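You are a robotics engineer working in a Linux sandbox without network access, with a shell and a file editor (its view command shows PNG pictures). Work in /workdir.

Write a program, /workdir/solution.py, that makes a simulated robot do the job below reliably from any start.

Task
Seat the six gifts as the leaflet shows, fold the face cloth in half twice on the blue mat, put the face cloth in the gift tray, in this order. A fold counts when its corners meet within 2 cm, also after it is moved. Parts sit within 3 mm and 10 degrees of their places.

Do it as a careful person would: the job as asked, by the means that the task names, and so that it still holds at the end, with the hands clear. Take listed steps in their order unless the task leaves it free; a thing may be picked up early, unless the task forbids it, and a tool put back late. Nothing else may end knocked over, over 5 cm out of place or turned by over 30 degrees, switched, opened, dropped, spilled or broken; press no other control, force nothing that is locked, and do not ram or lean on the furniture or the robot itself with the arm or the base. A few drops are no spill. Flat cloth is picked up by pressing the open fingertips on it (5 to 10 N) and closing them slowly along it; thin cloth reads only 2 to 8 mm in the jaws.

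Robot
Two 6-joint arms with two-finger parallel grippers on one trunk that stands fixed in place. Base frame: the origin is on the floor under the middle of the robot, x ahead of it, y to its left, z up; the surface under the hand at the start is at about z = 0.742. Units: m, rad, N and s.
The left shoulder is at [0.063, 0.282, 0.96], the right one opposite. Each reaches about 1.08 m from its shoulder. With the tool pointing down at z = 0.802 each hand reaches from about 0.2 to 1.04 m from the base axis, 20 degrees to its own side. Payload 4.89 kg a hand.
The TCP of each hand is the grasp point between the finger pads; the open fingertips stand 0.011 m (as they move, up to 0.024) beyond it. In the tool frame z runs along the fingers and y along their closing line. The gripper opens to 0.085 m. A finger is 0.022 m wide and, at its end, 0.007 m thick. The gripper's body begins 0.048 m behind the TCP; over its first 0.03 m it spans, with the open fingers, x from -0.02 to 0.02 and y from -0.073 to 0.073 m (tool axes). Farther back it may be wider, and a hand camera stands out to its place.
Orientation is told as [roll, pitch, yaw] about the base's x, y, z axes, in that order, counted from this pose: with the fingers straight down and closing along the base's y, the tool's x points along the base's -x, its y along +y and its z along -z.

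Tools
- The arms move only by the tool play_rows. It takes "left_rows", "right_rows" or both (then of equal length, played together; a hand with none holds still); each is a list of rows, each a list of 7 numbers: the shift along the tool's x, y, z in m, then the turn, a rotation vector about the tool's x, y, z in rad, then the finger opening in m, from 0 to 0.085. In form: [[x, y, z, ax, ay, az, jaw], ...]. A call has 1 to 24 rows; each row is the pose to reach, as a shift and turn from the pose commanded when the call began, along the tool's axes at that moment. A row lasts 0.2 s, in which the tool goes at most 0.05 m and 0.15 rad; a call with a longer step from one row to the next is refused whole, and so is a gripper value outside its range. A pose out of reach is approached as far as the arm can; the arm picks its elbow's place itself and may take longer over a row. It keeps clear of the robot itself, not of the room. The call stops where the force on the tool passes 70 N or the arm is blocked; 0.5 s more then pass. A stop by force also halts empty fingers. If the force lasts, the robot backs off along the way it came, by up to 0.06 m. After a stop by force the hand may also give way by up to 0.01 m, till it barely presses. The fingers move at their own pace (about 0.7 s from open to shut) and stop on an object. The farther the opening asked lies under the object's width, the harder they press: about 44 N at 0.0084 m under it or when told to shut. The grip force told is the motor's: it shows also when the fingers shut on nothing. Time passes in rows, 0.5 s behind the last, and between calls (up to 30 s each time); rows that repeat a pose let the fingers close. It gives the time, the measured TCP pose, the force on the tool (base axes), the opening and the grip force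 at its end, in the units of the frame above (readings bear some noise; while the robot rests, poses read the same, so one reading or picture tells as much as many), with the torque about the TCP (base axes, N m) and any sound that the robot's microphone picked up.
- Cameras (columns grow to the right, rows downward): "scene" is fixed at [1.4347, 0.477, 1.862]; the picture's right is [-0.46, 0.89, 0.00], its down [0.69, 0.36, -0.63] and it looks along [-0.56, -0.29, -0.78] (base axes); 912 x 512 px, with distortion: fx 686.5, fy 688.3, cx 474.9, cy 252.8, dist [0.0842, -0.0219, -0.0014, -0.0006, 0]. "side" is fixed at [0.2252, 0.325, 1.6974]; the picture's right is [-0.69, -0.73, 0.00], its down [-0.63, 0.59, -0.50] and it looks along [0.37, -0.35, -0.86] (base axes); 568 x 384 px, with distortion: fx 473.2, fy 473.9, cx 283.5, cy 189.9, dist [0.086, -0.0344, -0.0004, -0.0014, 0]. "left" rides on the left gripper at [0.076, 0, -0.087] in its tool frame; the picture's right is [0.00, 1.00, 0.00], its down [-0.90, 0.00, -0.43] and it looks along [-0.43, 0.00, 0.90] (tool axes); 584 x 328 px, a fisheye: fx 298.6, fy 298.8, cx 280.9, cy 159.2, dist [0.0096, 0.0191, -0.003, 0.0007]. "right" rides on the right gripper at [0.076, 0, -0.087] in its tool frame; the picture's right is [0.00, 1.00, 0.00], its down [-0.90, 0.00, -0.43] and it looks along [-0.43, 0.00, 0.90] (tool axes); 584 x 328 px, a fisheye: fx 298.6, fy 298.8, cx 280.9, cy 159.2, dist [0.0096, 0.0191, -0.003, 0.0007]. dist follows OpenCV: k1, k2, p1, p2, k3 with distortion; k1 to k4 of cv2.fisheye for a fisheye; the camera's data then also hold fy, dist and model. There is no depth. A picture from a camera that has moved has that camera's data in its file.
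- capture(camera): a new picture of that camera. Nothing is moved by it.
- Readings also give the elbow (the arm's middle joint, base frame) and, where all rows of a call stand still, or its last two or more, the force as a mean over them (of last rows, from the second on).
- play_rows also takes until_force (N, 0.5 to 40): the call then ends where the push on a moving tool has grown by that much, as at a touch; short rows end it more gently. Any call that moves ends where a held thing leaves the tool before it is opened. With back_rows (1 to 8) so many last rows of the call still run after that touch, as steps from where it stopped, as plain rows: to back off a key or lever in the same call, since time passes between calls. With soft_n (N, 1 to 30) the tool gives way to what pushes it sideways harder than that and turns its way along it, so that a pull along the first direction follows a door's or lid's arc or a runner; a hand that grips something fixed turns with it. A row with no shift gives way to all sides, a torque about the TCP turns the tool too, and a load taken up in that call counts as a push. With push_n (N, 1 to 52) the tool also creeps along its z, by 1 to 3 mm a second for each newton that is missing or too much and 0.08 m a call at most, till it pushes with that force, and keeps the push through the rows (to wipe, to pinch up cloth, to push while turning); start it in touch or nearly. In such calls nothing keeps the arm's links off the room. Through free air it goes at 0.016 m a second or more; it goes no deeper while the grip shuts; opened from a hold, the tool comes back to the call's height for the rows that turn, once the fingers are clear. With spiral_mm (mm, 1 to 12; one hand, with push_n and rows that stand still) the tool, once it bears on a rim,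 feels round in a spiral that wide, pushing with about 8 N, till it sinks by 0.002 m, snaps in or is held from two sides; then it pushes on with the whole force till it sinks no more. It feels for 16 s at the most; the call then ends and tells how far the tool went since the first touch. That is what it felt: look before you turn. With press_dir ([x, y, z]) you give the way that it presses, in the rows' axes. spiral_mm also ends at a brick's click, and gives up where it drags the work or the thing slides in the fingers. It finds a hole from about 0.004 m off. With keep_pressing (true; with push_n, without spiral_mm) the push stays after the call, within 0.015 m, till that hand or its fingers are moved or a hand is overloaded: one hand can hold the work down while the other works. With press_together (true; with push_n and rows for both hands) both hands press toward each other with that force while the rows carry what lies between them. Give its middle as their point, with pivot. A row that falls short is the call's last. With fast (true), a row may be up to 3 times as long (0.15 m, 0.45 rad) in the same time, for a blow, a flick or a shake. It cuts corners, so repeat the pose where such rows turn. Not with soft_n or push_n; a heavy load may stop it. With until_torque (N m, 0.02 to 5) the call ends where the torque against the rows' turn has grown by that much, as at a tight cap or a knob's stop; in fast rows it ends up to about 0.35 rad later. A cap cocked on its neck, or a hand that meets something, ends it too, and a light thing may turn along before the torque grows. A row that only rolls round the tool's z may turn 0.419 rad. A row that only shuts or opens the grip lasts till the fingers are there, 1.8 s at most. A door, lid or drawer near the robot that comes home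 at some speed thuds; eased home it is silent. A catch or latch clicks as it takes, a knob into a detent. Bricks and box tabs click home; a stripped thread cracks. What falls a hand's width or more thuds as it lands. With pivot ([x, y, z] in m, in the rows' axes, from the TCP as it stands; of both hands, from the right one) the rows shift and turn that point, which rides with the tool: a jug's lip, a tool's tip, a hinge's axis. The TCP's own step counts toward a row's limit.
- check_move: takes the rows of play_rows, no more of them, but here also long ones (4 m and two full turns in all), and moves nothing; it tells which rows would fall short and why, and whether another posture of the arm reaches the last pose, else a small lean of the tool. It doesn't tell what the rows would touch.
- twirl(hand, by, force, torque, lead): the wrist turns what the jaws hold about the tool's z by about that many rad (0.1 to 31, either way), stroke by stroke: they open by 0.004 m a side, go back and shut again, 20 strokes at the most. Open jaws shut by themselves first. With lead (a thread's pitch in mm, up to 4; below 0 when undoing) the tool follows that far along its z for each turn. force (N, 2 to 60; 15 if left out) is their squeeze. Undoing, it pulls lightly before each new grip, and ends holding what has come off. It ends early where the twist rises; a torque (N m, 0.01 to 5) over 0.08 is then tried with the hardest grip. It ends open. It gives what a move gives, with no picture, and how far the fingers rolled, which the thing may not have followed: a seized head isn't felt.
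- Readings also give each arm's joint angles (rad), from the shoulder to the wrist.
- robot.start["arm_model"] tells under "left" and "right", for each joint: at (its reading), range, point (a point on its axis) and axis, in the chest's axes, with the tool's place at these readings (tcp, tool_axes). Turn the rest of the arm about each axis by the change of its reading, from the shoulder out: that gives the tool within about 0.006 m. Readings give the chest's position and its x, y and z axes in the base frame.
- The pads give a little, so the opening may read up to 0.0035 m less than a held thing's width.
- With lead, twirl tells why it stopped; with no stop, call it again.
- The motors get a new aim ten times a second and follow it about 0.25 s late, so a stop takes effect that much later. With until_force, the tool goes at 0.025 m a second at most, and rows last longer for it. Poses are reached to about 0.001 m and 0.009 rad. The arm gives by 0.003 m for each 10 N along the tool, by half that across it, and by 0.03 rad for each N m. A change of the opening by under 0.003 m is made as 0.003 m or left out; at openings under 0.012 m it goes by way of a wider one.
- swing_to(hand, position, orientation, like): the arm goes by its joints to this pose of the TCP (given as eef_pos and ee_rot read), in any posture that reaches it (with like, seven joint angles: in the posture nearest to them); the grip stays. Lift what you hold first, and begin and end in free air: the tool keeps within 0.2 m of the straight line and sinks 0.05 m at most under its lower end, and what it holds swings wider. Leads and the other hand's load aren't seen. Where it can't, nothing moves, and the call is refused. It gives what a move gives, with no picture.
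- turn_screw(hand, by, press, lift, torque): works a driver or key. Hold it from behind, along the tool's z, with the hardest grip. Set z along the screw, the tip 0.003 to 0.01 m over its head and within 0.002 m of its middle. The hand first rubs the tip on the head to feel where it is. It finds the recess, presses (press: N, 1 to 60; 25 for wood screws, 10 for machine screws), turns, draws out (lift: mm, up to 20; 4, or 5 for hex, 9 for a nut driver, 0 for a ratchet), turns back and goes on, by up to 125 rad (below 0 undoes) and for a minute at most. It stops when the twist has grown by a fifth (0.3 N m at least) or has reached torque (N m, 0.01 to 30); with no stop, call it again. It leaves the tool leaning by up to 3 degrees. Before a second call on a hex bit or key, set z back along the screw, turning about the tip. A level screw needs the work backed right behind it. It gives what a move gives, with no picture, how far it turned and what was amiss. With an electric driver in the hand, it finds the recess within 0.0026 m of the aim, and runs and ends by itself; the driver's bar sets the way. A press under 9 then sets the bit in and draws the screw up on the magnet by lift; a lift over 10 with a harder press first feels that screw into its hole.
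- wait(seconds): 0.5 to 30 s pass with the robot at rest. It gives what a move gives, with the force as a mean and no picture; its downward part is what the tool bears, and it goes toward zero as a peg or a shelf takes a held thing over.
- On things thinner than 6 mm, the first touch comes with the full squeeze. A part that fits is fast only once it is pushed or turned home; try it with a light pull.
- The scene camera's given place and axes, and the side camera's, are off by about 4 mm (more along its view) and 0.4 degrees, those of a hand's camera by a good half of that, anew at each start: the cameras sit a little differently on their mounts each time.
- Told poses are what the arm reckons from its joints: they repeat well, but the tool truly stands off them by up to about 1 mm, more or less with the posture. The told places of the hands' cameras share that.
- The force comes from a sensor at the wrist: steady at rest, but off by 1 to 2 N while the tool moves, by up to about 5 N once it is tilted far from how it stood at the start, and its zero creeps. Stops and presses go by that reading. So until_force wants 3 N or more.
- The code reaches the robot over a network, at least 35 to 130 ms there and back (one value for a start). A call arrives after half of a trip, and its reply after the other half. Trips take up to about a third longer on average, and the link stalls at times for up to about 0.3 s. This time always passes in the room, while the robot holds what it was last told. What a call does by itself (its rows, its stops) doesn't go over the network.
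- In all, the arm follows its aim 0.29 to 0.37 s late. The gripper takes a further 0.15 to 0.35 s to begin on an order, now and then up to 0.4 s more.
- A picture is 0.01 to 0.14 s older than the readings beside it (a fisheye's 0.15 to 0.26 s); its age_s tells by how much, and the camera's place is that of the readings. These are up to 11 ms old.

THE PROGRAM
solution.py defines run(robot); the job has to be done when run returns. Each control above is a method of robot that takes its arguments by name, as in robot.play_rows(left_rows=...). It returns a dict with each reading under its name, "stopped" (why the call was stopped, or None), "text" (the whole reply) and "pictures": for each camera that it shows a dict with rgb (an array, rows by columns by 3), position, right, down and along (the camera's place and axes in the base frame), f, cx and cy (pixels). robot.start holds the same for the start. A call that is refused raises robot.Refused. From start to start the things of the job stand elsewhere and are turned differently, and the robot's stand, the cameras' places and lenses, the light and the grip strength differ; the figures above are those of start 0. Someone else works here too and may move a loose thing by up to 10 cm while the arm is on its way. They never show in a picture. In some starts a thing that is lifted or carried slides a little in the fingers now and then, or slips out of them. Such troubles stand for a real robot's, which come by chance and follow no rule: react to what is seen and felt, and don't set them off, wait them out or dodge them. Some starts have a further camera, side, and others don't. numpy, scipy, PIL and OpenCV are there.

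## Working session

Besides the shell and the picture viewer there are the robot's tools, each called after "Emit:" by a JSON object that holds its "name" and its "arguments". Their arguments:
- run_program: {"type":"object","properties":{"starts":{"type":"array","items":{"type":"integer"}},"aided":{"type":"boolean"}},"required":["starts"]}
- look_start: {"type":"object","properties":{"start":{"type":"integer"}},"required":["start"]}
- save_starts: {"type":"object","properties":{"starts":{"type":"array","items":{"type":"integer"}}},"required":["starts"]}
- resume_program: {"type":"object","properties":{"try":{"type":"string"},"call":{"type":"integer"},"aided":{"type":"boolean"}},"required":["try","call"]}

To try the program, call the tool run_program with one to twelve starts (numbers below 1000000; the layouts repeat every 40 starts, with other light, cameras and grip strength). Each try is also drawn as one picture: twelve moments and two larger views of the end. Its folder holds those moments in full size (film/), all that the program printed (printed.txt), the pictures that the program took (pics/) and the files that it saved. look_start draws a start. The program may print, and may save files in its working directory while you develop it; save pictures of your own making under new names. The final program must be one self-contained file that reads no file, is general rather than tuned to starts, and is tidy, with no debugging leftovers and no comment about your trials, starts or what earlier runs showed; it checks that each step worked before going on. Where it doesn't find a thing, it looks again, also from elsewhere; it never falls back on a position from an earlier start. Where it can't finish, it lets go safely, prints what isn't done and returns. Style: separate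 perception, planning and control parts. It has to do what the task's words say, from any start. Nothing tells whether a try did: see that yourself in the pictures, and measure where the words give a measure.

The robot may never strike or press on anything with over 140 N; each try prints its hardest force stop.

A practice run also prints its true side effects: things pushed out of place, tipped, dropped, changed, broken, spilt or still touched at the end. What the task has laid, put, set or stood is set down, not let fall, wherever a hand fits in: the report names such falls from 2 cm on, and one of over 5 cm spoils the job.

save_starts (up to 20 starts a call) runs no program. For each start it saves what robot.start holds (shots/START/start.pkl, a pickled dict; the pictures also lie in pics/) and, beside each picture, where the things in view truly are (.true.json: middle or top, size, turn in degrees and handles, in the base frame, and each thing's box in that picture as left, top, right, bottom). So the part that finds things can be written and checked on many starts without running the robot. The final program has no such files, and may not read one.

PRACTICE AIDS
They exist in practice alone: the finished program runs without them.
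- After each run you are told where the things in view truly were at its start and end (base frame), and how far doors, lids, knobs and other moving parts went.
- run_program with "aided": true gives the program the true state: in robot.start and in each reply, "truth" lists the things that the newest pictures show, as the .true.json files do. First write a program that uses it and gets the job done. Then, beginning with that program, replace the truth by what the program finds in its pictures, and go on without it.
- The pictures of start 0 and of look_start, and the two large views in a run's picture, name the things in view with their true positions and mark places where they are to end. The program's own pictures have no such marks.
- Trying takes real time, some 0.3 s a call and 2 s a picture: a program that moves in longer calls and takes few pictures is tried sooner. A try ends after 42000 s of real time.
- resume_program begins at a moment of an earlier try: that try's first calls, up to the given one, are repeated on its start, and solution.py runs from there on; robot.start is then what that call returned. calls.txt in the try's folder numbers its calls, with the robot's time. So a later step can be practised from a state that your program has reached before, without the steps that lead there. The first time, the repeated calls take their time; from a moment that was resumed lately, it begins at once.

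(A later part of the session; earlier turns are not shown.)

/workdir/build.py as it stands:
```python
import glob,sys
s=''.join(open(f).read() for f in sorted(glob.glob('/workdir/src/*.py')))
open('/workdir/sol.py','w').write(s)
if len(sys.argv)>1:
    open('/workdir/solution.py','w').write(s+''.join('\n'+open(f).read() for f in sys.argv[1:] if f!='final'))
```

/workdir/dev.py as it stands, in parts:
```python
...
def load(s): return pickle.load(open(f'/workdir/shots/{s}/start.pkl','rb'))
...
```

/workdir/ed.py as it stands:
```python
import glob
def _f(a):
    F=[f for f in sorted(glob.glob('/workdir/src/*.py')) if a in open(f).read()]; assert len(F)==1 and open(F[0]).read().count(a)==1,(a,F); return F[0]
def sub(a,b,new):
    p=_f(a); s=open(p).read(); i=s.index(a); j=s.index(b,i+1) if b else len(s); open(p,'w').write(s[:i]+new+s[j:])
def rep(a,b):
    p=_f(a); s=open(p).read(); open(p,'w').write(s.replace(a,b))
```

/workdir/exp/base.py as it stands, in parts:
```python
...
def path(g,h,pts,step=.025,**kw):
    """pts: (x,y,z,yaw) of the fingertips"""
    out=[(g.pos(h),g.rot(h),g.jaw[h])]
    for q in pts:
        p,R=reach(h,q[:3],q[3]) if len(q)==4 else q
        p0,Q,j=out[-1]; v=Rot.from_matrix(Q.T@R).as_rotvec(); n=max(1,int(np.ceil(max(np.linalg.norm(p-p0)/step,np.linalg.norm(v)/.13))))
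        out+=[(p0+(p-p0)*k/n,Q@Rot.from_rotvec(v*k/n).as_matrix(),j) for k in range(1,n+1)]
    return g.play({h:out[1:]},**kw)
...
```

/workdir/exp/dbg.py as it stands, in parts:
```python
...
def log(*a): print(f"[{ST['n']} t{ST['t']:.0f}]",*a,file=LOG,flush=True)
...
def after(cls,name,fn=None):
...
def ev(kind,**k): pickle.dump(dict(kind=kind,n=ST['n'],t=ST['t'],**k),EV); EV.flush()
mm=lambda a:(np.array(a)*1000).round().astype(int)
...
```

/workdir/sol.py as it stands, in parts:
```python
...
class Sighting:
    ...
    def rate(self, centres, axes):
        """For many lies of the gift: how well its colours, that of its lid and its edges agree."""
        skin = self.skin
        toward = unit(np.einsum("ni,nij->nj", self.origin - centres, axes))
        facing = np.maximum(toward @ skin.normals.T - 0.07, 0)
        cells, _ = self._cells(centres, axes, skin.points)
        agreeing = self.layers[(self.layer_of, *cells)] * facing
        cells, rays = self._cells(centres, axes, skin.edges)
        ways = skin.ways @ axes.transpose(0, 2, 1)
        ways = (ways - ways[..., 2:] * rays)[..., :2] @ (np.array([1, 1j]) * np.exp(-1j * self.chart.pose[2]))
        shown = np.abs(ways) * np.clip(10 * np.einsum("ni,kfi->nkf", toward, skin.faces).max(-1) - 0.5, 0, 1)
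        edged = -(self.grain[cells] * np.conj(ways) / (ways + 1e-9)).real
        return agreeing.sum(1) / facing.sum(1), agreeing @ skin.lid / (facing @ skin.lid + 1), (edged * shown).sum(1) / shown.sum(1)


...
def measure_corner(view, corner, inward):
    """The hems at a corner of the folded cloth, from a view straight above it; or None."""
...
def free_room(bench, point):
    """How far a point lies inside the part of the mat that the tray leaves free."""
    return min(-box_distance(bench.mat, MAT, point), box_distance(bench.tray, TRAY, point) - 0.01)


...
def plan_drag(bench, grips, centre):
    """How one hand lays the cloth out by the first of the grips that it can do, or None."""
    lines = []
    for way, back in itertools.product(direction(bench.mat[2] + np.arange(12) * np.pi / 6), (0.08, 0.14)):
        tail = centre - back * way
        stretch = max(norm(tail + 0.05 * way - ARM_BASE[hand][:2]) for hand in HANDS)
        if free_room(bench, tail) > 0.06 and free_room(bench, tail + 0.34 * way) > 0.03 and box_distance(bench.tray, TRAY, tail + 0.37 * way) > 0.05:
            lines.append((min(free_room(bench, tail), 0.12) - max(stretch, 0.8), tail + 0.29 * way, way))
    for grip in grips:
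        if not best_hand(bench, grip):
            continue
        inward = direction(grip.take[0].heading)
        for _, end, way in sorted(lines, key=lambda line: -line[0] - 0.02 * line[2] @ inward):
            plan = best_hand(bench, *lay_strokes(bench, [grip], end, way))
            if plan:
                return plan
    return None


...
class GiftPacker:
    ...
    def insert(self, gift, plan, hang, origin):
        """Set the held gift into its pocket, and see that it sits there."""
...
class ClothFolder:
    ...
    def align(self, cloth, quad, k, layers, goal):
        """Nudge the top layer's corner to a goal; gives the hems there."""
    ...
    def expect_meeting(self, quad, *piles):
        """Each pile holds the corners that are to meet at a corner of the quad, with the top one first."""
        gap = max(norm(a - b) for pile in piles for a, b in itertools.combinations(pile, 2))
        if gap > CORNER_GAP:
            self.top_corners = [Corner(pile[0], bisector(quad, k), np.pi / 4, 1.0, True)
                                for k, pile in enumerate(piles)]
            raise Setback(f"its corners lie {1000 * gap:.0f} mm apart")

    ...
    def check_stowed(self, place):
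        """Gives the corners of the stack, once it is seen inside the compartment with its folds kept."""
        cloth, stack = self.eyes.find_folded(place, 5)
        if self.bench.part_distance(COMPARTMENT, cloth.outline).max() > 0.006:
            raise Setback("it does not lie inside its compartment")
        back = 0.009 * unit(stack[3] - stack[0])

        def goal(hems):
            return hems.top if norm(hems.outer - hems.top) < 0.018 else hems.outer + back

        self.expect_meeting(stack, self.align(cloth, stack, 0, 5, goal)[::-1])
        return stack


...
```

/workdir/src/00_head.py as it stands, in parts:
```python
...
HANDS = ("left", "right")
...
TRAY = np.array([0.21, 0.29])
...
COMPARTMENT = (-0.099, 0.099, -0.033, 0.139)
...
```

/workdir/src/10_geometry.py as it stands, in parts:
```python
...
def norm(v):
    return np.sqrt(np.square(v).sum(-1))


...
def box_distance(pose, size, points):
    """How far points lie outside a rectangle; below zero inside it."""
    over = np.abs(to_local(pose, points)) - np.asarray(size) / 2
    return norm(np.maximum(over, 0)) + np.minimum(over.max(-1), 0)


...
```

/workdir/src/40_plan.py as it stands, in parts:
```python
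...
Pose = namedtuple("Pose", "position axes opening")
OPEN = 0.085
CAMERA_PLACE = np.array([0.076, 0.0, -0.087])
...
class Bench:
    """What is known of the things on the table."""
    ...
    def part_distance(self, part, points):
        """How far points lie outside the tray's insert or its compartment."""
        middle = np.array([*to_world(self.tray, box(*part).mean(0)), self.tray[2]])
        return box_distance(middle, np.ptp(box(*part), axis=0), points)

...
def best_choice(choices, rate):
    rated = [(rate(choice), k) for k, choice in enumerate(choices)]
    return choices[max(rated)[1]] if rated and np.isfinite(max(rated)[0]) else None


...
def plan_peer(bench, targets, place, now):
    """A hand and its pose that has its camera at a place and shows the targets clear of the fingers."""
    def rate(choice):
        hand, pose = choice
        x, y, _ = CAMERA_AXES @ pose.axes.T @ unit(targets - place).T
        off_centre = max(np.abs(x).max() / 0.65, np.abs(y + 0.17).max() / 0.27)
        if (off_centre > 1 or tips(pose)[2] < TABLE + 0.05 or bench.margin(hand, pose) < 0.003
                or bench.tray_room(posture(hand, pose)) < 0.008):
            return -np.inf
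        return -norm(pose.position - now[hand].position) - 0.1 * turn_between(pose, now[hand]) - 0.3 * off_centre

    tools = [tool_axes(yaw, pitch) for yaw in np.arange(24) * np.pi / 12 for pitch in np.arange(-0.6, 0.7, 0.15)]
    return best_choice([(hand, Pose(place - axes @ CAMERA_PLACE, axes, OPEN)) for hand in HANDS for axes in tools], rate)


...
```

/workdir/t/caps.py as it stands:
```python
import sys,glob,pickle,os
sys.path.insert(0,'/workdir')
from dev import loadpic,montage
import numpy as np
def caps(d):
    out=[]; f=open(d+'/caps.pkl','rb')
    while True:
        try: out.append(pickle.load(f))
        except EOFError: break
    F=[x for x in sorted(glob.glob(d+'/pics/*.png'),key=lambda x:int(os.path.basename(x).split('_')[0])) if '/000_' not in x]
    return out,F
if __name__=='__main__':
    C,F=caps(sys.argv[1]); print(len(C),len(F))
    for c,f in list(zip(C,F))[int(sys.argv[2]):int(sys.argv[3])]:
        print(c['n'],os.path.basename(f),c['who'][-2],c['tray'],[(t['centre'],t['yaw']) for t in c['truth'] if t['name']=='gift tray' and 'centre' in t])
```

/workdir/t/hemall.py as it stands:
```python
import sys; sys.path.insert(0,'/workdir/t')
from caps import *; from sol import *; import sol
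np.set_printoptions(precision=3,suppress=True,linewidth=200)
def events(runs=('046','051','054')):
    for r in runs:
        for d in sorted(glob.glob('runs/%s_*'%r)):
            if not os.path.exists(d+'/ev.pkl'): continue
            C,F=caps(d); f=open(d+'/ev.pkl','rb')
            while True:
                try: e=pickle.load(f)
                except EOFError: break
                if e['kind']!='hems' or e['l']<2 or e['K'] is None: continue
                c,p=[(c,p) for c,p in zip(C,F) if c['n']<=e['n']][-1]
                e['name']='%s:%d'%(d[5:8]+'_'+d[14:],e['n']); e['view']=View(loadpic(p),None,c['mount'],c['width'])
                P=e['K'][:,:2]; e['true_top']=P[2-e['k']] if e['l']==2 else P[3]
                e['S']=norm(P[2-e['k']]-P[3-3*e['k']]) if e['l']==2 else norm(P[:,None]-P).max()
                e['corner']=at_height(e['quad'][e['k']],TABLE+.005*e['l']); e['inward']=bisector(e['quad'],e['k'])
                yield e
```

```bash
cd /workdir && cat > /tmp/e2.py <<'EOF'
import sys; sys.path.insert(0,'/workdir')
from ed import *
rep('''        self.expect_meeting(stack, self.align(cloth, stack, 0, 5, goal)[::-1])
''','''        hems = self.align(cloth, stack, 0, 5, goal)
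        self.expect_meeting(stack, [hems.top, hems.outer])
''')
rep('''        return agreeing.sum(1) / facing.sum(1), agreeing @ skin.lid / (facing @ skin.lid + 1), (edged * shown).sum(1) / shown.sum(1)
''','''        return (agreeing.sum(1) / facing.sum(1), agreeing @ skin.lid / (facing @ skin.lid + 1),
                (edged * shown).sum(1) / shown.sum(1))
''')
rep('''    return best_choice([(hand, Pose(place - axes @ CAMERA_PLACE, axes, OPEN)) for hand in HANDS for axes in tools], rate)
''','''    poses = [Pose(place - axes @ CAMERA_PLACE, axes, OPEN) for axes in tools]
    return best_choice(list(itertools.product(HANDS, poses)), rate)
''')
rep('''        if free_room(bench, tail) > 0.06 and free_room(bench, tail + 0.34 * way) > 0.03 and box_distance(bench.tray, TRAY, tail + 0.37 * way) > 0.05:
''','''        if (free_room(bench, tail) > 0.06 and free_room(bench, tail + 0.34 * way) > 0.03
                and box_distance(bench.tray, TRAY, tail + 0.37 * way) > 0.05):
''')
EOF
python /tmp/e2.py && python build.py && cat > t/hem4.py <<'EOF'
import sys; sys.path.insert(0,'/workdir/t')
from hemall import *
for e in events():
    h=measure_corner(e['view'],e['corner'],e['inward'])
    if h is None or norm(h.top-e['true_top'])>.007: print(e['name'],e['l'],'S %.0f'%(e['S']*1e3),h and round(norm(h.top-e['true_top'])*1e3))
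for d in sorted(glob.glob('runs/05[14]_*')):
    f=open(d+'/ev.pkl','rb')
    while True:
        try: e=pickle.load(f)
        except EOFError: break
        if e['kind']=='END':
            st=pickle.load(open(d+'/state%d.pkl'%e['n'],'rb')); b=Bench(); b.tray=st['tray']
            lost=any(l.startswith('[%d '%e['n']) and 'tray lost' in l for l in open(d+'/log.txt'))
            print(d[5:],e['n'],round(b.part_distance(COMPARTMENT,st['cloth']).max()*1e3),'lost'*lost,end='; ')
EOF
python t/hem4.py
cat >> exp/dbg.py <<'EOF'
after(ClothFolder,'check_stowed',lambda r,s,p: log('DONE',*((TR['face cloth'][0]['lies_open'],TR['face cloth'][0]['top_z']) if TR else ()),'margin',mm(s.bench.part_distance(COMPARTMENT,s.bench.cloth).max())))
after(ClothFolder,'expect_meeting',lambda r,s,q,*P: log('   gap',mm(max(norm(a-b) for p in P for a,b in itertools.combinations(p,2)))))
_pe=persist
def persist(arms,step,*a):
    def st():
        try: return step()
        except (ValueError,IndexError,cv2.error): log('ERROR !!',traceback.format_exc()[-900:]); raise
    return _pe(arms,st,*a)
EOF
python build.py exp/dbg.py
```

```text
046_205:351 2 S 12 9
046_227:264 4 S 10 10
051_202:230 5 S 16 40
054_342:308 5 S 15 19
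054_345:445 4 S 39 None
054_345:462 5 S 51 None
054_345:482 5 S 53 None
054_345:492 5 S 52 None
051_start202 216 -8 ; 051_start202 381 -12 ; 051_start222 555 -10 ; 051_start241 259 -15 ; 051_start241 371 -15 ; 051_start241 619 -18 ; 051_start244 612 -16 ; 051_start255 450 -11 ; 051_start255 586 -19 ; 051_start259 246 -17 ; 051_start259 470 -10 ; 054_start332 395 -15 ; 054_start332 628 -18 ; 054_start341 237 -2 ; 054_start341 480 -15 ; 054_start342 305 -12 ; 054_start345 460 -7 ; 054_start351 232 -12 ; 054_start351 458 -15 ; 
```

Emit:
{"name": "run_program", "arguments": {"starts": [400,401,402,403,404,406,407,408,409,410,411,412], "aided": true}}

```text
start 400: the program ran to its end; ended at 1031 s after 424 calls; force stops 0; side effects: none; picture: runs/057_start400/film.png
truly, at the start (base frame, m): gift tray middle [0.443, 0.038, 0.759], turned 172.0 degrees; face cream jar middle [0.683, -0.199, 0.76], turned -101.0 degrees; serum bottle middle [0.699, -0.042, 0.754], turned 9.0 degrees; eye cream pot middle [0.701, 0.15, 0.756], turned -114.0 degrees; lip balm pot middle [0.564, -0.177, 0.756], turned 61.0 degrees; guest soap middle [0.459, -0.174, 0.754], turned -32.0 degrees; guest soap middle [0.695, 0.071, 0.754], turned -1.0 degrees; face cloth middle [0.935, -0.052, 0.767], its own corners [[1.011, -0.029, 0.745], [0.892, -0.06, 0.748], [0.819, -0.072, 0.745], [0.959, -0.112, 0.75]], 23% lying open; blue mat top [0.664, -0.048, 0.742], turned 172.0 degrees; gift tray top [0.435, -0.014, 0.746], turned 172.0 degrees; gift leaflet middle [0.596, -0.383, 0.873], turned 177.0 degrees
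truly, at the end (base frame, m): gift tray middle [0.443, 0.039, 0.759], turned 171.0 degrees; face cream jar middle [0.525, 0.116, 0.784], turned -109.0 degrees; serum bottle middle [0.471, 0.124, 0.778], turned 172.0 degrees; eye cream pot middle [0.421, 0.106, 0.78], turned -123.0 degrees; lip balm pot middle [0.429, 0.157, 0.78], turned 53.0 degrees; guest soap middle [0.376, 0.113, 0.778], turned -9.0 degrees; guest soap middle [0.384, 0.163, 0.778], turned -8.0 degrees; face cloth middle [0.435, -0.008, 0.763], its own corners [[0.367, -0.056, 0.761], [0.363, -0.047, 0.757], [0.363, -0.054, 0.785], [0.371, -0.061, 0.762]], 25% lying open; blue mat top [0.664, -0.048, 0.742], turned 172.0 degrees; gift tray top [0.435, -0.013, 0.746], turned 171.0 degrees; gift leaflet middle [0.596, -0.383, 0.873], turned 177.0 degrees
truly, parts that move: mailer right inner wall turns from 90 (shut) to 0 (open) degrees: 0 at the start, 0 to 0 on the way, 0 at the end; mailer right wall top turns from 90 (shut) to 0 (open) degrees: 0 at the start, 0 to 0 on the way, 0 at the end; mailer right outer wall turns from 90 (shut) to 0 (open) degrees: -0 at the start, -0 to -0 on the way, -0 at the end; mailer right front ear turns from 90 (shut) to 0 (open) degrees: -0 at the start, -0 to -0 on the way, -0 at the end
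Done: the six gifts are seated, and the face cloth lies folded twice in the tray.

start 401: the program ran to its end; ended at 730 s after 315 calls; force stops 0; side effects: none; picture: runs/057_start401/film.png
truly, at the start (base frame, m): gift tray middle [0.368, 0.004, 0.759], turned -171.0 degrees; face cream jar middle [0.558, -0.081, 0.76], turned 60.0 degrees; serum bottle middle [0.708, 0.085, 0.754], turned 97.0 degrees; eye cream pot middle [0.593, 0.104, 0.756], turned -176.0 degrees; lip balm pot middle [0.745, -0.14, 0.756], turned -174.0 degrees; guest soap middle [0.607, 0.002, 0.754], turned 160.0 degrees; guest soap middle [0.516, 0.036, 0.754], turned 63.0 degrees; face cloth middle [0.885, 0.034, 0.765], its own corners [[0.942, 0.079, 0.745], [0.849, -0.002, 0.748], [0.792, -0.042, 0.745], [0.95, 0.006, 0.762]], 24% lying open; blue mat top [0.619, 0.003, 0.742], turned -173.0 degrees; gift tray top [0.376, -0.048, 0.746], turned -171.0 degrees; gift leaflet middle [0.573, -0.351, 0.873], turned -173.0 degrees
truly, at the end (base frame, m): gift tray middle [0.368, 0.005, 0.759], turned -171.0 degrees; face cream jar middle [0.424, 0.102, 0.784], turned 72.0 degrees; serum bottle middle [0.37, 0.093, 0.778], turned -171.0 degrees; eye cream pot middle [0.328, 0.062, 0.78], turned -164.0 degrees; lip balm pot middle [0.32, 0.113, 0.78], turned -134.0 degrees; guest soap middle [0.282, 0.056, 0.778], turned -171.0 degrees; guest soap middle [0.275, 0.104, 0.778], turned 9.0 degrees; face cloth middle [0.371, -0.063, 0.761], its own corners [[0.424, -0.127, 0.75], [0.439, -0.114, 0.766], [0.429, -0.126, 0.763], [0.422, -0.127, 0.756]], 27% lying open; blue mat top [0.619, 0.003, 0.742], turned -173.0 degrees; gift tray top [0.376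, -0.048, 0.746], turned -171.0 degrees; gift leaflet middle [0.573, -0.351, 0.873], turned -173.0 degrees
truly, parts that move: mailer right inner wall turns from 90 (shut) to 0 (open) degrees: 0 at the start, 0 to 0 on the way, 0 at the end; mailer right wall top turns from 90 (shut) to 0 (open) degrees: 0 at the start, 0 to 0 on the way, 0 at the end; mailer right back ear turns from 90 (shut) to 0 (open) degrees: 0 at the start, 0 to 0 on the way, 0 at the end; mailer right lid wing turns from 90 (shut) to 0 (open) degrees: 0 at the start, 0 to 0 on the way, 0 at the end; mailer right outer wall turns from 90 (shut) to 0 (open) degrees: -0 at the start, -0 to -0 on the way, -0 at the end; mailer right front ear turns from 90 (shut) to 0 (open) degrees: -0 at the start, -0 to -0 on the way, -0 at the end
Done: the six gifts are seated, and the face cloth lies folded twice in the tray.

start 402: the program ran to its end; ended at 651 s after 278 calls; force stops 0; side effects: none; picture: runs/057_start402/film.png
truly, at the start (base frame, m): gift tray middle [0.445, -0.188, 0.759], turned 165.0 degrees; face cream jar middle [0.595, -0.355, 0.76], turned -42.0 degrees; serum bottle middle [0.625, -0.269, 0.754], turned -98.0 degrees; eye cream pot middle [0.739, -0.052, 0.756], turned 3.0 degrees; lip balm pot middle [0.679, -0.405, 0.756], turned 57.0 degrees; guest soap middle [0.678, -0.209, 0.754], turned 23.0 degrees; guest soap middle [0.721, -0.329, 0.754], turned 123.0 degrees; face cloth middle [0.925, -0.289, 0.767], its own corners [[1.0, -0.268, 0.745], [0.88, -0.298, 0.748], [0.806, -0.303, 0.745], [0.953, -0.346, 0.745]], 23% lying open; blue mat top [0.659, -0.224, 0.742], turned 167.0 degrees; gift tray top [0.431, -0.239, 0.746],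 turned 165.0 degrees; gift leaflet middle [0.469, -0.519, 0.873], turned 167.0 degrees; boxed perfume middle [0.678, -0.833, 0.925], turned 84.0 degrees; boxed perfume middle [0.75, -0.849, 0.925], turned 81.0 degrees
truly, at the end (base frame, m): gift tray middle [0.449, -0.188, 0.759], turned 164.0 degrees; face cream jar middle [0.539, -0.122, 0.784], turned -26.0 degrees; serum bottle middle [0.487, -0.108, 0.778], turned 165.0 degrees; eye cream pot middle [0.435, -0.119, 0.78], turned 17.0 degrees; lip balm pot middle [0.449, -0.07, 0.78], turned 66.0 degrees; guest soap middle [0.392, -0.107, 0.778], turned -15.0 degrees; guest soap middle [0.405, -0.059, 0.778], turned 164.0 degrees; face cloth middle [0.433, -0.23, 0.76], its own corners [[0.503, -0.191, 0.765], [0.496, -0.182, 0.749], [0.497, -0.17, 0.752], [0.5, -0.175, 0.761]], 27% lying open; blue mat top [0.659, -0.224, 0.742], turned 167.0 degrees; gift tray top [0.434, -0.239, 0.746], turned 164.0 degrees; gift leaflet middle [0.469, -0.519, 0.873], turned 167.0 degrees
truly, parts that move: mailer right inner wall turns from 90 (shut) to 0 (open) degrees: 0 at the start, 0 to 0 on the way, 0 at the end; mailer right wall top turns from 90 (shut) to 0 (open) degrees: 0 at the start, 0 to 0 on the way, 0 at the end; mailer right back ear turns from 90 (shut) to 0 (open) degrees: 0 at the start, 0 to 0 on the way, 0 at the end; mailer right outer wall turns from 90 (shut) to 0 (open) degrees: -0 at the start, -0 to -0 on the way, -0 at the end; mailer right lid wing turns from 90 (shut) to 0 (open) degrees: 0 at the start, 0 to 0 on the way, 0 at the end
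Done: the six gifts are seated, and the face cloth lies folded twice in the tray.

start 403: the program ran to its end; ended at 662 s after 258 calls; force stops 0; side effects: none; picture: runs/057_start403/film.png
truly, at the start (base frame, m): gift tray middle [0.447, -0.052, 0.759], turned 166.0 degrees; face cream jar middle [0.71, -0.041, 0.76], turned 74.0 degrees; serum bottle middle [0.599, -0.111, 0.754], turned -8.0 degrees; eye cream pot middle [0.715, 0.038, 0.756], turned 50.0 degrees; lip balm pot middle [0.748, -0.204, 0.756], turned -62.0 degrees; guest soap middle [0.668, -0.119, 0.754], turned -171.0 degrees; guest soap middle [0.809, 0.041, 0.754], turned -91.0 degrees; face cloth middle [0.937, -0.096, 0.768], its own corners [[1.009, -0.063, 0.745], [0.897, -0.12, 0.748], [0.835, -0.141, 0.745], [0.984, -0.139, 0.762]], 23% lying open; blue mat top [0.69, -0.09, 0.742], turned 167.0 degrees; gift tray top [0.434, -0.104, 0.746], turned 166.0 degrees; gift leaflet middle [0.459, -0.395, 0.873], turned 167.0 degrees; boxed perfume middle [0.705, -0.7, 0.925], turned 83.0 degrees
truly, at the end (base frame, m): gift tray middle [0.441, -0.053, 0.759], turned 165.0 degrees; face cream jar middle [0.532, 0.013, 0.784], turned 59.0 degrees; serum bottle middle [0.479, 0.027, 0.778], turned 165.0 degrees; eye cream pot middle [0.428, 0.016, 0.78], turned 36.0 degrees; lip balm pot middle [0.441, 0.065, 0.78], turned -76.0 degrees; guest soap middle [0.383, 0.029, 0.778], turned 164.0 degrees; guest soap middle [0.397, 0.076, 0.778], turned -15.0 degrees; face cloth middle [0.427, -0.101, 0.762], its own corners [[0.469, -0.175, 0.755], [0.463, -0.17, 0.749], [0.48, -0.162, 0.776], [0.475, -0.172, 0.765]], 25% lying open; blue mat top [0.69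, -0.09, 0.742], turned 167.0 degrees; gift tray top [0.427, -0.104, 0.746], turned 165.0 degrees; gift leaflet middle [0.459, -0.395, 0.873], turned 167.0 degrees
truly, parts that move: mailer right inner wall turns from 90 (shut) to 0 (open) degrees: 0 at the start, 0 to 0 on the way, 0 at the end; mailer right wall top turns from 90 (shut) to 0 (open) degrees: 0 at the start, 0 to 0 on the way, 0 at the end; mailer right front ear turns from 90 (shut) to 0 (open) degrees: -0 at the start, -0 to -0 on the way, -0 at the end; mailer right outer wall turns from 90 (shut) to 0 (open) degrees: -0 at the start, -0 to -0 on the way, -0 at the end
Done: the six gifts are seated, and the face cloth lies folded twice in the tray.

start 404: the program ran to its end; ended at 836 s after 341 calls; force stops 0; side effects: none; picture: runs/057_start404/film.png
truly, at the start (base frame, m): gift tray middle [0.476, 0.057, 0.759], turned 174.0 degrees; face cream jar middle [0.707, 0.147, 0.76], turned 21.0 degrees; serum bottle middle [0.618, -0.075, 0.754], turned -33.0 degrees; eye cream pot middle [0.651, -0.215, 0.756], turned 37.0 degrees; lip balm pot middle [0.75, -0.098, 0.756], turned -149.0 degrees; guest soap middle [0.706, 0.011, 0.754], turned 146.0 degrees; guest soap middle [0.787, 0.07, 0.754], turned -45.0 degrees; face cloth middle [0.932, -0.08, 0.767], its own corners [[0.998, -0.037, 0.745], [0.89, -0.101, 0.747], [0.835, -0.127, 0.745], [0.978, -0.135, 0.745]], 23% lying open; blue mat top [0.71, -0.028, 0.742], turned 173.0 degrees; gift tray top [0.47, 0.004, 0.746], turned 174.0 degrees; gift leaflet middle [0.633, -0.36, 0.873], turned 175.0 degrees
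truly, at the end (base frame, m): gift tray middle [0.478, 0.057, 0.759], turned 174.0 degrees; face cream jar middle [0.557, 0.137, 0.784], turned 16.0 degrees; serum bottle middle [0.503, 0.142, 0.778], turned 174.0 degrees; eye cream pot middle [0.454, 0.123, 0.78], turned 30.0 degrees; lip balm pot middle [0.459, 0.173, 0.78], turned -156.0 degrees; guest soap middle [0.409, 0.128, 0.778], turned 174.0 degrees; guest soap middle [0.414, 0.178, 0.778], turned -6.0 degrees; face cloth middle [0.463, 0.008, 0.761], its own corners [[0.512, -0.054, 0.749], [0.52, -0.049, 0.766], [0.518, -0.062, 0.762], [0.518, -0.06, 0.753]], 26% lying open; blue mat top [0.71, -0.028, 0.742], turned 173.0 degrees; gift tray top [0.472, 0.004, 0.746], turned 174.0 degrees; gift leaflet middle [0.633, -0.36, 0.873], turned 175.0 degrees
truly, parts that move: mailer right inner wall turns from 90 (shut) to 0 (open) degrees: 0 at the start, 0 to 0 on the way, 0 at the end; mailer right wall top turns from 90 (shut) to 0 (open) degrees: 0 at the start, 0 to 0 on the way, 0 at the end; mailer right outer wall turns from 90 (shut) to 0 (open) degrees: -0 at the start, -0 to -0 on the way, -0 at the end; mailer right front ear turns from 90 (shut) to 0 (open) degrees: -0 at the start, -0 to -0 on the way, -0 at the end
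Done: the six gifts are seated, and the face cloth lies folded twice in the tray.

start 406: the program ran to its end; ended at 686 s after 273 calls; force stops 0; side effects: none; picture: runs/057_start406/film.png
truly, at the start (base frame, m): gift tray middle [0.409, 0.046, 0.759], turned 179.0 degrees; face cream jar middle [0.517, -0.207, 0.76], turned -168.0 degrees; serum bottle middle [0.708, 0.077, 0.754], turned 67.0 degrees; eye cream pot middle [0.706, -0.158, 0.756], turned -94.0 degrees; lip balm pot middle [0.673, -0.03, 0.756], turned 79.0 degrees; guest soap middle [0.558, -0.079, 0.754], turned 83.0 degrees; guest soap middle [0.581, 0.122, 0.754], turned 143.0 degrees; face cloth middle [0.896, -0.019, 0.77], its own corners [[0.972, -0.011, 0.745], [0.851, -0.031, 0.746], [0.773, -0.022, 0.745], [0.938, -0.064, 0.771]], 23% lying open; blue mat top [0.648, -0.041, 0.742], turned 175.0 degrees; gift tray top [0.408, -0.007, 0.746], turned 179.0 degrees; gift leaflet middle [0.535, -0.368, 0.873], turned 174.0 degrees
truly, at the end (base frame, m): gift tray middle [0.409, 0.043, 0.759], turned 175.0 degrees; face cream jar middle [0.485, 0.125, 0.784], turned -173.0 degrees; serum bottle middle [0.432, 0.129, 0.778], turned 175.0 degrees; eye cream pot middle [0.383, 0.108, 0.78], turned -99.0 degrees; lip balm pot middle [0.387, 0.159, 0.78], turned 75.0 degrees; guest soap middle [0.337, 0.112, 0.778], turned -4.0 degrees; guest soap middle [0.342, 0.161, 0.778], turned 175.0 degrees; face cloth middle [0.415, -0.011, 0.763], its own corners [[0.346, -0.058, 0.785], [0.351, -0.07, 0.763], [0.352, -0.063, 0.759], [0.353, -0.053, 0.749]], 26% lying open; blue mat top [0.648, -0.041, 0.742], turned 175.0 degrees; gift tray top [0.405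, -0.01, 0.746], turned 175.0 degrees; gift leaflet middle [0.535, -0.368, 0.873], turned 174.0 degrees
truly, parts that move: mailer right inner wall turns from 90 (shut) to 0 (open) degrees: 0 at the start, 0 to 0 on the way, 0 at the end; mailer right wall top turns from 90 (shut) to 0 (open) degrees: 0 at the start, 0 to 0 on the way, 0 at the end; mailer right outer wall turns from 90 (shut) to 0 (open) degrees: -0 at the start, -0 to -0 on the way, -0 at the end; mailer right front ear turns from 90 (shut) to 0 (open) degrees: -0 at the start, -0 to -0 on the way, -0 at the end
Done: the six gifts are seated, and the face cloth lies folded twice in the tray.

start 407: the program ran to its end; ended at 594 s after 248 calls; force stops 0; side effects: none; picture: runs/057_start407/film.png
truly, at the start (base frame, m): gift tray middle [0.448, -0.148, 0.759], turned 166.0 degrees; face cream jar middle [0.508, -0.357, 0.76], turned -4.0 degrees; serum bottle middle [0.7, -0.169, 0.754], turned -10.0 degrees; eye cream pot middle [0.818, -0.156, 0.756], turned 164.0 degrees; lip balm pot middle [0.601, -0.169, 0.756], turned 123.0 degrees; guest soap middle [0.592, -0.252, 0.754], turned -164.0 degrees; guest soap middle [0.647, -0.08, 0.754], turned -162.0 degrees; face cloth middle [0.87, -0.251, 0.767], its own corners [[0.942, -0.248, 0.745], [0.824, -0.261, 0.747], [0.761, -0.278, 0.745], [0.905, -0.299, 0.778]], 24% lying open; blue mat top [0.696, -0.226, 0.742], turned 167.0 degrees; gift tray top [0.435, -0.2, 0.746], turned 166.0 degrees; gift leaflet middle [0.581, -0.558, 0.873], turned 166.0 degrees; boxed perfume middle [0.709, -0.835, 0.925], turned 83.0 degrees
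truly, at the end (base frame, m): gift tray middle [0.441, -0.146, 0.759], turned 163.0 degrees; face cream jar middle [0.532, -0.082, 0.784], turned -19.0 degrees; serum bottle middle [0.48, -0.067, 0.778], turned 163.0 degrees; eye cream pot middle [0.429, -0.077, 0.78], turned 147.0 degrees; lip balm pot middle [0.443, -0.029, 0.78], turned 105.0 degrees; guest soap middle [0.385, -0.064, 0.778], turned 164.0 degrees; guest soap middle [0.4, -0.016, 0.778], turned 164.0 degrees; face cloth middle [0.44, -0.209, 0.763], its own corners [[0.483, -0.285, 0.759], [0.47, -0.283, 0.769], [0.487, -0.272, 0.749], [0.487, -0.279, 0.753]], 25% lying open; blue mat top [0.696, -0.226, 0.742], turned 167.0 degrees; gift tray top [0.425, -0.197, 0.746], turned 163.0 degrees; gift leaflet middle [0.581, -0.558, 0.873], turned 166.0 degrees
truly, parts that move: mailer right inner wall turns from 90 (shut) to 0 (open) degrees: 0 at the start, 0 to 0 on the way, 0 at the end; mailer right wall top turns from 90 (shut) to 0 (open) degrees: 0 at the start, 0 to 0 on the way, 0 at the end; mailer right back ear turns from 90 (shut) to 0 (open) degrees: 0 at the start, 0 to 0 on the way, 0 at the end; mailer right outer wall turns from 90 (shut) to 0 (open) degrees: -0 at the start, -0 to -0 on the way, -0 at the end
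Done: the six gifts are seated, and the face cloth lies folded twice in the tray.

start 408: the program ran to its end; ended at 715 s after 291 calls; force stops 0; side effects: none; picture: runs/057_start408/film.png
truly, at the start (base frame, m): gift tray middle [0.404, 0.022, 0.759], turned 179.0 degrees; face cream jar middle [0.522, -0.214, 0.76], turned 105.0 degrees; serum bottle middle [0.583, -0.064, 0.754], turned -17.0 degrees; eye cream pot middle [0.628, -0.199, 0.756], turned -36.0 degrees; lip balm pot middle [0.657, -0.051, 0.756], turned -145.0 degrees; guest soap middle [0.729, -0.195, 0.754], turned -173.0 degrees; guest soap middle [0.663, 0.08, 0.754], turned 0.0 degrees; face cloth middle [0.861, 0.026, 0.768], its own corners [[0.936, 0.036, 0.745], [0.816, 0.018, 0.745], [0.738, 0.017, 0.745], [0.904, -0.023, 0.773]], 24% lying open; blue mat top [0.642, -0.04, 0.742], turned 177.0 degrees; gift tray top [0.404, -0.031, 0.746], turned 179.0 degrees; gift leaflet middle [0.505, -0.372, 0.873], turned 173.0 degrees
truly, at the end (base frame, m): gift tray middle [0.403, 0.018, 0.759], turned 179.0 degrees; face cream jar middle [0.473, 0.105, 0.784], turned 104.0 degrees; serum bottle middle [0.418, 0.106, 0.778], turned 179.0 degrees; eye cream pot middle [0.372, 0.081, 0.78], turned -38.0 degrees; lip balm pot middle [0.373, 0.132, 0.78], turned -147.0 degrees; guest soap middle [0.327, 0.082, 0.778], turned 179.0 degrees; guest soap middle [0.327, 0.132, 0.778], turned -1.0 degrees; face cloth middle [0.409, -0.033, 0.761], its own corners [[0.35, -0.093, 0.75], [0.35, -0.082, 0.749], [0.345, -0.083, 0.772], [0.346, -0.094, 0.755]], 26% lying open; blue mat top [0.642, -0.04, 0.742], turned 177.0 degrees; gift tray top [0.402, -0.035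, 0.746], turned 179.0 degrees; gift leaflet middle [0.505, -0.372, 0.873], turned 173.0 degrees
truly, parts that move: mailer right inner wall turns from 90 (shut) to 0 (open) degrees: 0 at the start, 0 to 0 on the way, 0 at the end; mailer right wall top turns from 90 (shut) to 0 (open) degrees: 0 at the start, 0 to 0 on the way, 0 at the end; mailer right outer wall turns from 90 (shut) to 0 (open) degrees: -0 at the start, -0 to -0 on the way, -0 at the end; mailer right front ear turns from 90 (shut) to 0 (open) degrees: -0 at the start, -0 to -0 on the way, -0 at the end
Done: the six gifts are seated, and the face cloth lies folded twice in the tray.

start 409: the program ran to its end; ended at 623 s after 252 calls; force stops 0; side effects: none; picture: runs/057_start409/film.png
truly, at the start (base frame, m): gift tray middle [0.388, -0.255, 0.759], turned -169.0 degrees; face cream jar middle [0.57, -0.236, 0.76], turned 121.0 degrees; serum bottle middle [0.677, -0.272, 0.754], turned -20.0 degrees; eye cream pot middle [0.665, -0.17, 0.756], turned 137.0 degrees; lip balm pot middle [0.567, -0.435, 0.756], turned 41.0 degrees; guest soap middle [0.712, -0.357, 0.754], turned -18.0 degrees; guest soap middle [0.589, -0.358, 0.754], turned 156.0 degrees; face cloth middle [0.861, -0.187, 0.767], its own corners [[0.896, -0.123, 0.745], [0.842, -0.235, 0.747], [0.804, -0.292, 0.745], [0.921, -0.187, 0.776]], 24% lying open; blue mat top [0.629, -0.273, 0.742], turned -174.0 degrees; gift tray top [0.398, -0.307, 0.746], turned -169.0 degrees; gift leaflet middle [0.66, -0.608, 0.873], turned -174.0 degrees
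truly, at the end (base frame, m): gift tray middle [0.39, -0.25, 0.759], turned -172.0 degrees; face cream jar middle [0.445, -0.153, 0.784], turned 129.0 degrees; serum bottle middle [0.392, -0.161, 0.778], turned -172.0 degrees; eye cream pot middle [0.35, -0.193, 0.78], turned 146.0 degrees; lip balm pot middle [0.342, -0.142, 0.78], turned 53.0 degrees; guest soap middle [0.305, -0.199, 0.778], turned 9.0 degrees; guest soap middle [0.297, -0.15, 0.778], turned -171.0 degrees; face cloth middle [0.394, -0.308, 0.761], its own corners [[0.445, -0.235, 0.757], [0.44, -0.246, 0.75], [0.447, -0.251, 0.771], [0.447, -0.237, 0.762]], 26% lying open; blue mat top [0.629, -0.273, 0.742], turned -174.0 degrees; gift tray top [0.398, -0.303, 0.746], turned -172.0 degrees
truly, parts that move: mailer right inner wall turns from 90 (shut) to 0 (open) degrees: 0 at the start, 0 to 0 on the way, 0 at the end; mailer right wall top turns from 90 (shut) to 0 (open) degrees: 0 at the start, 0 to 0 on the way, 0 at the end; mailer right back ear turns from 90 (shut) to 0 (open) degrees: 0 at the start, 0 to 0 on the way, 0 at the end; mailer right lid wing turns from 90 (shut) to 0 (open) degrees: 0 at the start, 0 to 0 on the way, 0 at the end; mailer right outer wall turns from 90 (shut) to 0 (open) degrees: -0 at the start, -0 to -0 on the way, -0 at the end
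Done: the six gifts are seated, and the face cloth lies folded twice in the tray.

start 410: the program ran to its end; ended at 731 s after 321 calls; force stops 0; side effects: none; picture: runs/057_start410/film.png
truly, at the start (base frame, m): gift tray middle [0.46, -0.222, 0.759], turned 170.0 degrees; face cream jar middle [0.688, -0.452, 0.76], turned 178.0 degrees; serum bottle middle [0.646, -0.182, 0.754], turned 110.0 degrees; eye cream pot middle [0.636, -0.101, 0.756], turned 70.0 degrees; lip balm pot middle [0.679, -0.302, 0.756], turned 89.0 degrees; guest soap middle [0.578, -0.447, 0.754], turned -135.0 degrees; guest soap middle [0.572, -0.019, 0.754], turned -33.0 degrees; face cloth middle [0.9, -0.325, 0.766], its own corners [[0.96, -0.298, 0.745], [0.855, -0.349, 0.746], [0.799, -0.379, 0.745], [0.945, -0.369, 0.78]], 24% lying open; blue mat top [0.662, -0.254, 0.742], turned 169.0 degrees; gift tray top [0.451, -0.274, 0.746], turned 170.0 degrees; gift leaflet middle [0.507, -0.583, 0.873], turned 170.0 degrees; boxed perfume middle [0.695, -0.863, 0.925], turned 85.0 degrees
truly, at the end (base frame, m): gift tray middle [0.457, -0.22, 0.759], turned 169.0 degrees; face cream jar middle [0.542, -0.147, 0.784], turned -165.0 degrees; serum bottle middle [0.49, -0.136, 0.778], turned 168.0 degrees; eye cream pot middle [0.439, -0.152, 0.78], turned 58.0 degrees; lip balm pot middle [0.449, -0.102, 0.78], turned 78.0 degrees; guest soap middle [0.393, -0.142, 0.778], turned 169.0 degrees; guest soap middle [0.404, -0.095, 0.778], turned -12.0 degrees; face cloth middle [0.446, -0.262, 0.763], its own corners [[0.503, -0.33, 0.762], [0.494, -0.325, 0.771], [0.495, -0.324, 0.752], [0.503, -0.326, 0.755]], 25% lying open; blue mat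 top [0.662, -0.254, 0.742], turned 169.0 degrees; gift tray top [0.446, -0.272, 0.746], turned 169.0 degrees; gift leaflet middle [0.507, -0.583, 0.873], turned 170.0 degrees
truly, parts that move: mailer right inner wall turns from 90 (shut) to 0 (open) degrees: 0 at the start, 0 to 0 on the way, 0 at the end; mailer right wall top turns from 90 (shut) to 0 (open) degrees: 0 at the start, 0 to 0 on the way, 0 at the end; mailer right back ear turns from 90 (shut) to 0 (open) degrees: 0 at the start, 0 to 0 on the way, 0 at the end; mailer right lid wing turns from 90 (shut) to 0 (open) degrees: 0 at the start, 0 to 0 on the way, 0 at the end; mailer right outer wall turns from 90 (shut) to 0 (open) degrees: -0 at the start, -0 to -0 on the way, -0 at the end
Done: the six gifts are seated, and the face cloth lies folded twice in the tray.

start 411: the program ran to its end; ended at 691 s after 274 calls; force stops 0; side effects: none; picture: runs/057_start411/film.png
truly, at the start (base frame, m): gift tray middle [0.411, 0.072, 0.759], turned 166.0 degrees; face cream jar middle [0.618, -0.083, 0.76], turned -116.0 degrees; serum bottle middle [0.737, 0.099, 0.754], turned -153.0 degrees; eye cream pot middle [0.672, 0.166, 0.756], turned -160.0 degrees; lip balm pot middle [0.699, -0.045, 0.756], turned 35.0 degrees; guest soap middle [0.619, 0.054, 0.754], turned 9.0 degrees; guest soap middle [0.665, -0.187, 0.754], turned -138.0 degrees; face cloth middle [0.843, -0.095, 0.766], its own corners [[0.915, -0.064, 0.745], [0.799, -0.102, 0.746], [0.733, -0.115, 0.745], [0.867, -0.163, 0.745]], 23% lying open; blue mat top [0.649, -0.01, 0.742], turned 170.0 degrees; gift tray top [0.398, 0.02, 0.746], turned 166.0 degrees; gift leaflet middle [0.58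, -0.348, 0.873], turned 166.0 degrees; boxed perfume middle [0.7, -0.617, 0.925], turned 87.0 degrees; boxed perfume middle [0.772, -0.629, 0.925], turned 84.0 degrees; boxed perfume middle [0.687, -0.689, 0.925], turned 84.0 degrees; boxed perfume middle [0.756, -0.701, 0.925], turned 74.0 degrees
truly, at the end (base frame, m): gift tray middle [0.403, 0.073, 0.759], turned 166.0 degrees; face cream jar middle [0.491, 0.141, 0.784], turned -130.0 degrees; serum bottle middle [0.439, 0.154, 0.778], turned 166.0 degrees; eye cream pot middle [0.388, 0.142, 0.78], turned -174.0 degrees; lip balm pot middle [0.4, 0.191, 0.78], turned 21.0 degrees; guest soap middle [0.344, 0.153, 0.778], turned -15.0 degrees; guest soap middle [0.356, 0.201, 0.778], turned 166.0 degrees; face cloth middle [0.402, 0.018, 0.764], its own corners [[0.325, -0.029, 0.761], [0.331, -0.025, 0.75], [0.334, -0.015, 0.749], [0.332, -0.017, 0.771]], 24% lying open; blue mat top [0.649, -0.01, 0.742], turned 170.0 degrees; gift tray top [0.39, 0.022, 0.746], turned 166.0 degrees; gift leaflet middle [0.58, -0.348, 0.873], turned 166.0 degrees; boxed perfume middle [0.7, -0.617, 0.925], turned 87.0 degrees
truly, parts that move: mailer right inner wall turns from 90 (shut) to 0 (open) degrees: 0 at the start, 0 to 0 on the way, 0 at the end; mailer right wall top turns from 90 (shut) to 0 (open) degrees: 0 at the start, 0 to 0 on the way, 0 at the end; mailer right outer wall turns from 90 (shut) to 0 (open) degrees: -0 at the start, -0 to -0 on the way, -0 at the end; mailer right front ear turns from 90 (shut) to 0 (open) degrees: -0 at the start, -0 to -0 on the way, -0 at the end
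Done: the six gifts are seated, and the face cloth lies folded twice in the tray.

start 412: the program ran to its end; ended at 1715 s after 677 calls; force stops 0; side effects: none; picture: runs/057_start412/film.png
truly, at the start (base frame, m): gift tray middle [0.441, 0.103, 0.759], turned -176.0 degrees; face cream jar middle [0.655, 0.274, 0.76], turned -22.0 degrees; serum bottle middle [0.76, -0.015, 0.754], turned -12.0 degrees; eye cream pot middle [0.484, 0.313, 0.756], turned 114.0 degrees; lip balm pot middle [0.618, 0.107, 0.756], turned 166.0 degrees; guest soap middle [0.687, -0.028, 0.754], turned 65.0 degrees; guest soap middle [0.616, 0.177, 0.754], turned -180.0 degrees; face cloth middle [0.893, 0.249, 0.771], its own corners [[0.947, 0.3, 0.745], [0.865, 0.208, 0.747], [0.814, 0.17, 0.745], [0.953, 0.222, 0.759]], 23% lying open; blue mat top [0.669, 0.142, 0.742], turned -169.0 degrees; gift tray top [0.445, 0.05, 0.746], turned -176.0 degrees; gift leaflet middle [0.672, -0.212, 0.873], turned -172.0 degrees
truly, at the end (base frame, m): gift tray middle [0.442, 0.103, 0.759], turned -176.0 degrees; face cream jar middle [0.505, 0.196, 0.784], turned -18.0 degrees; serum bottle middle [0.45, 0.192, 0.778], turned -175.0 degrees; eye cream pot middle [0.406, 0.164, 0.78], turned 121.0 degrees; lip balm pot middle [0.403, 0.215, 0.78], turned 176.0 degrees; guest soap middle [0.361, 0.16, 0.778], turned 4.0 degrees; guest soap middle [0.357, 0.211, 0.778], turned -176.0 degrees; face cloth middle [0.437, 0.052, 0.763], its own corners [[0.505, -0.006, 0.773], [0.498, 0.002, 0.763], [0.494, 0.008, 0.752], [0.499, 0.003, 0.791]], 24% lying open; blue mat top [0.669, 0.142, 0.742], turned -169.0 degrees; gift tray top [0.446, 0.05,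 0.746], turned -176.0 degrees
truly, parts that move: mailer right inner wall turns from 90 (shut) to 0 (open) degrees: 0 at the start, 0 to 0 on the way, 0 at the end; mailer right wall top turns from 90 (shut) to 0 (open) degrees: 0 at the start, 0 to 0 on the way, 0 at the end; mailer right outer wall turns from 90 (shut) to 0 (open) degrees: -0 at the start, -0 to -0 on the way, -0 at the end; mailer right back ear turns from 90 (shut) to 0 (open) degrees: 0 at the start, 0 to 0 on the way, 0 at the end
Done: the six gifts are seated, and the face cloth lies folded twice in the tray.
```

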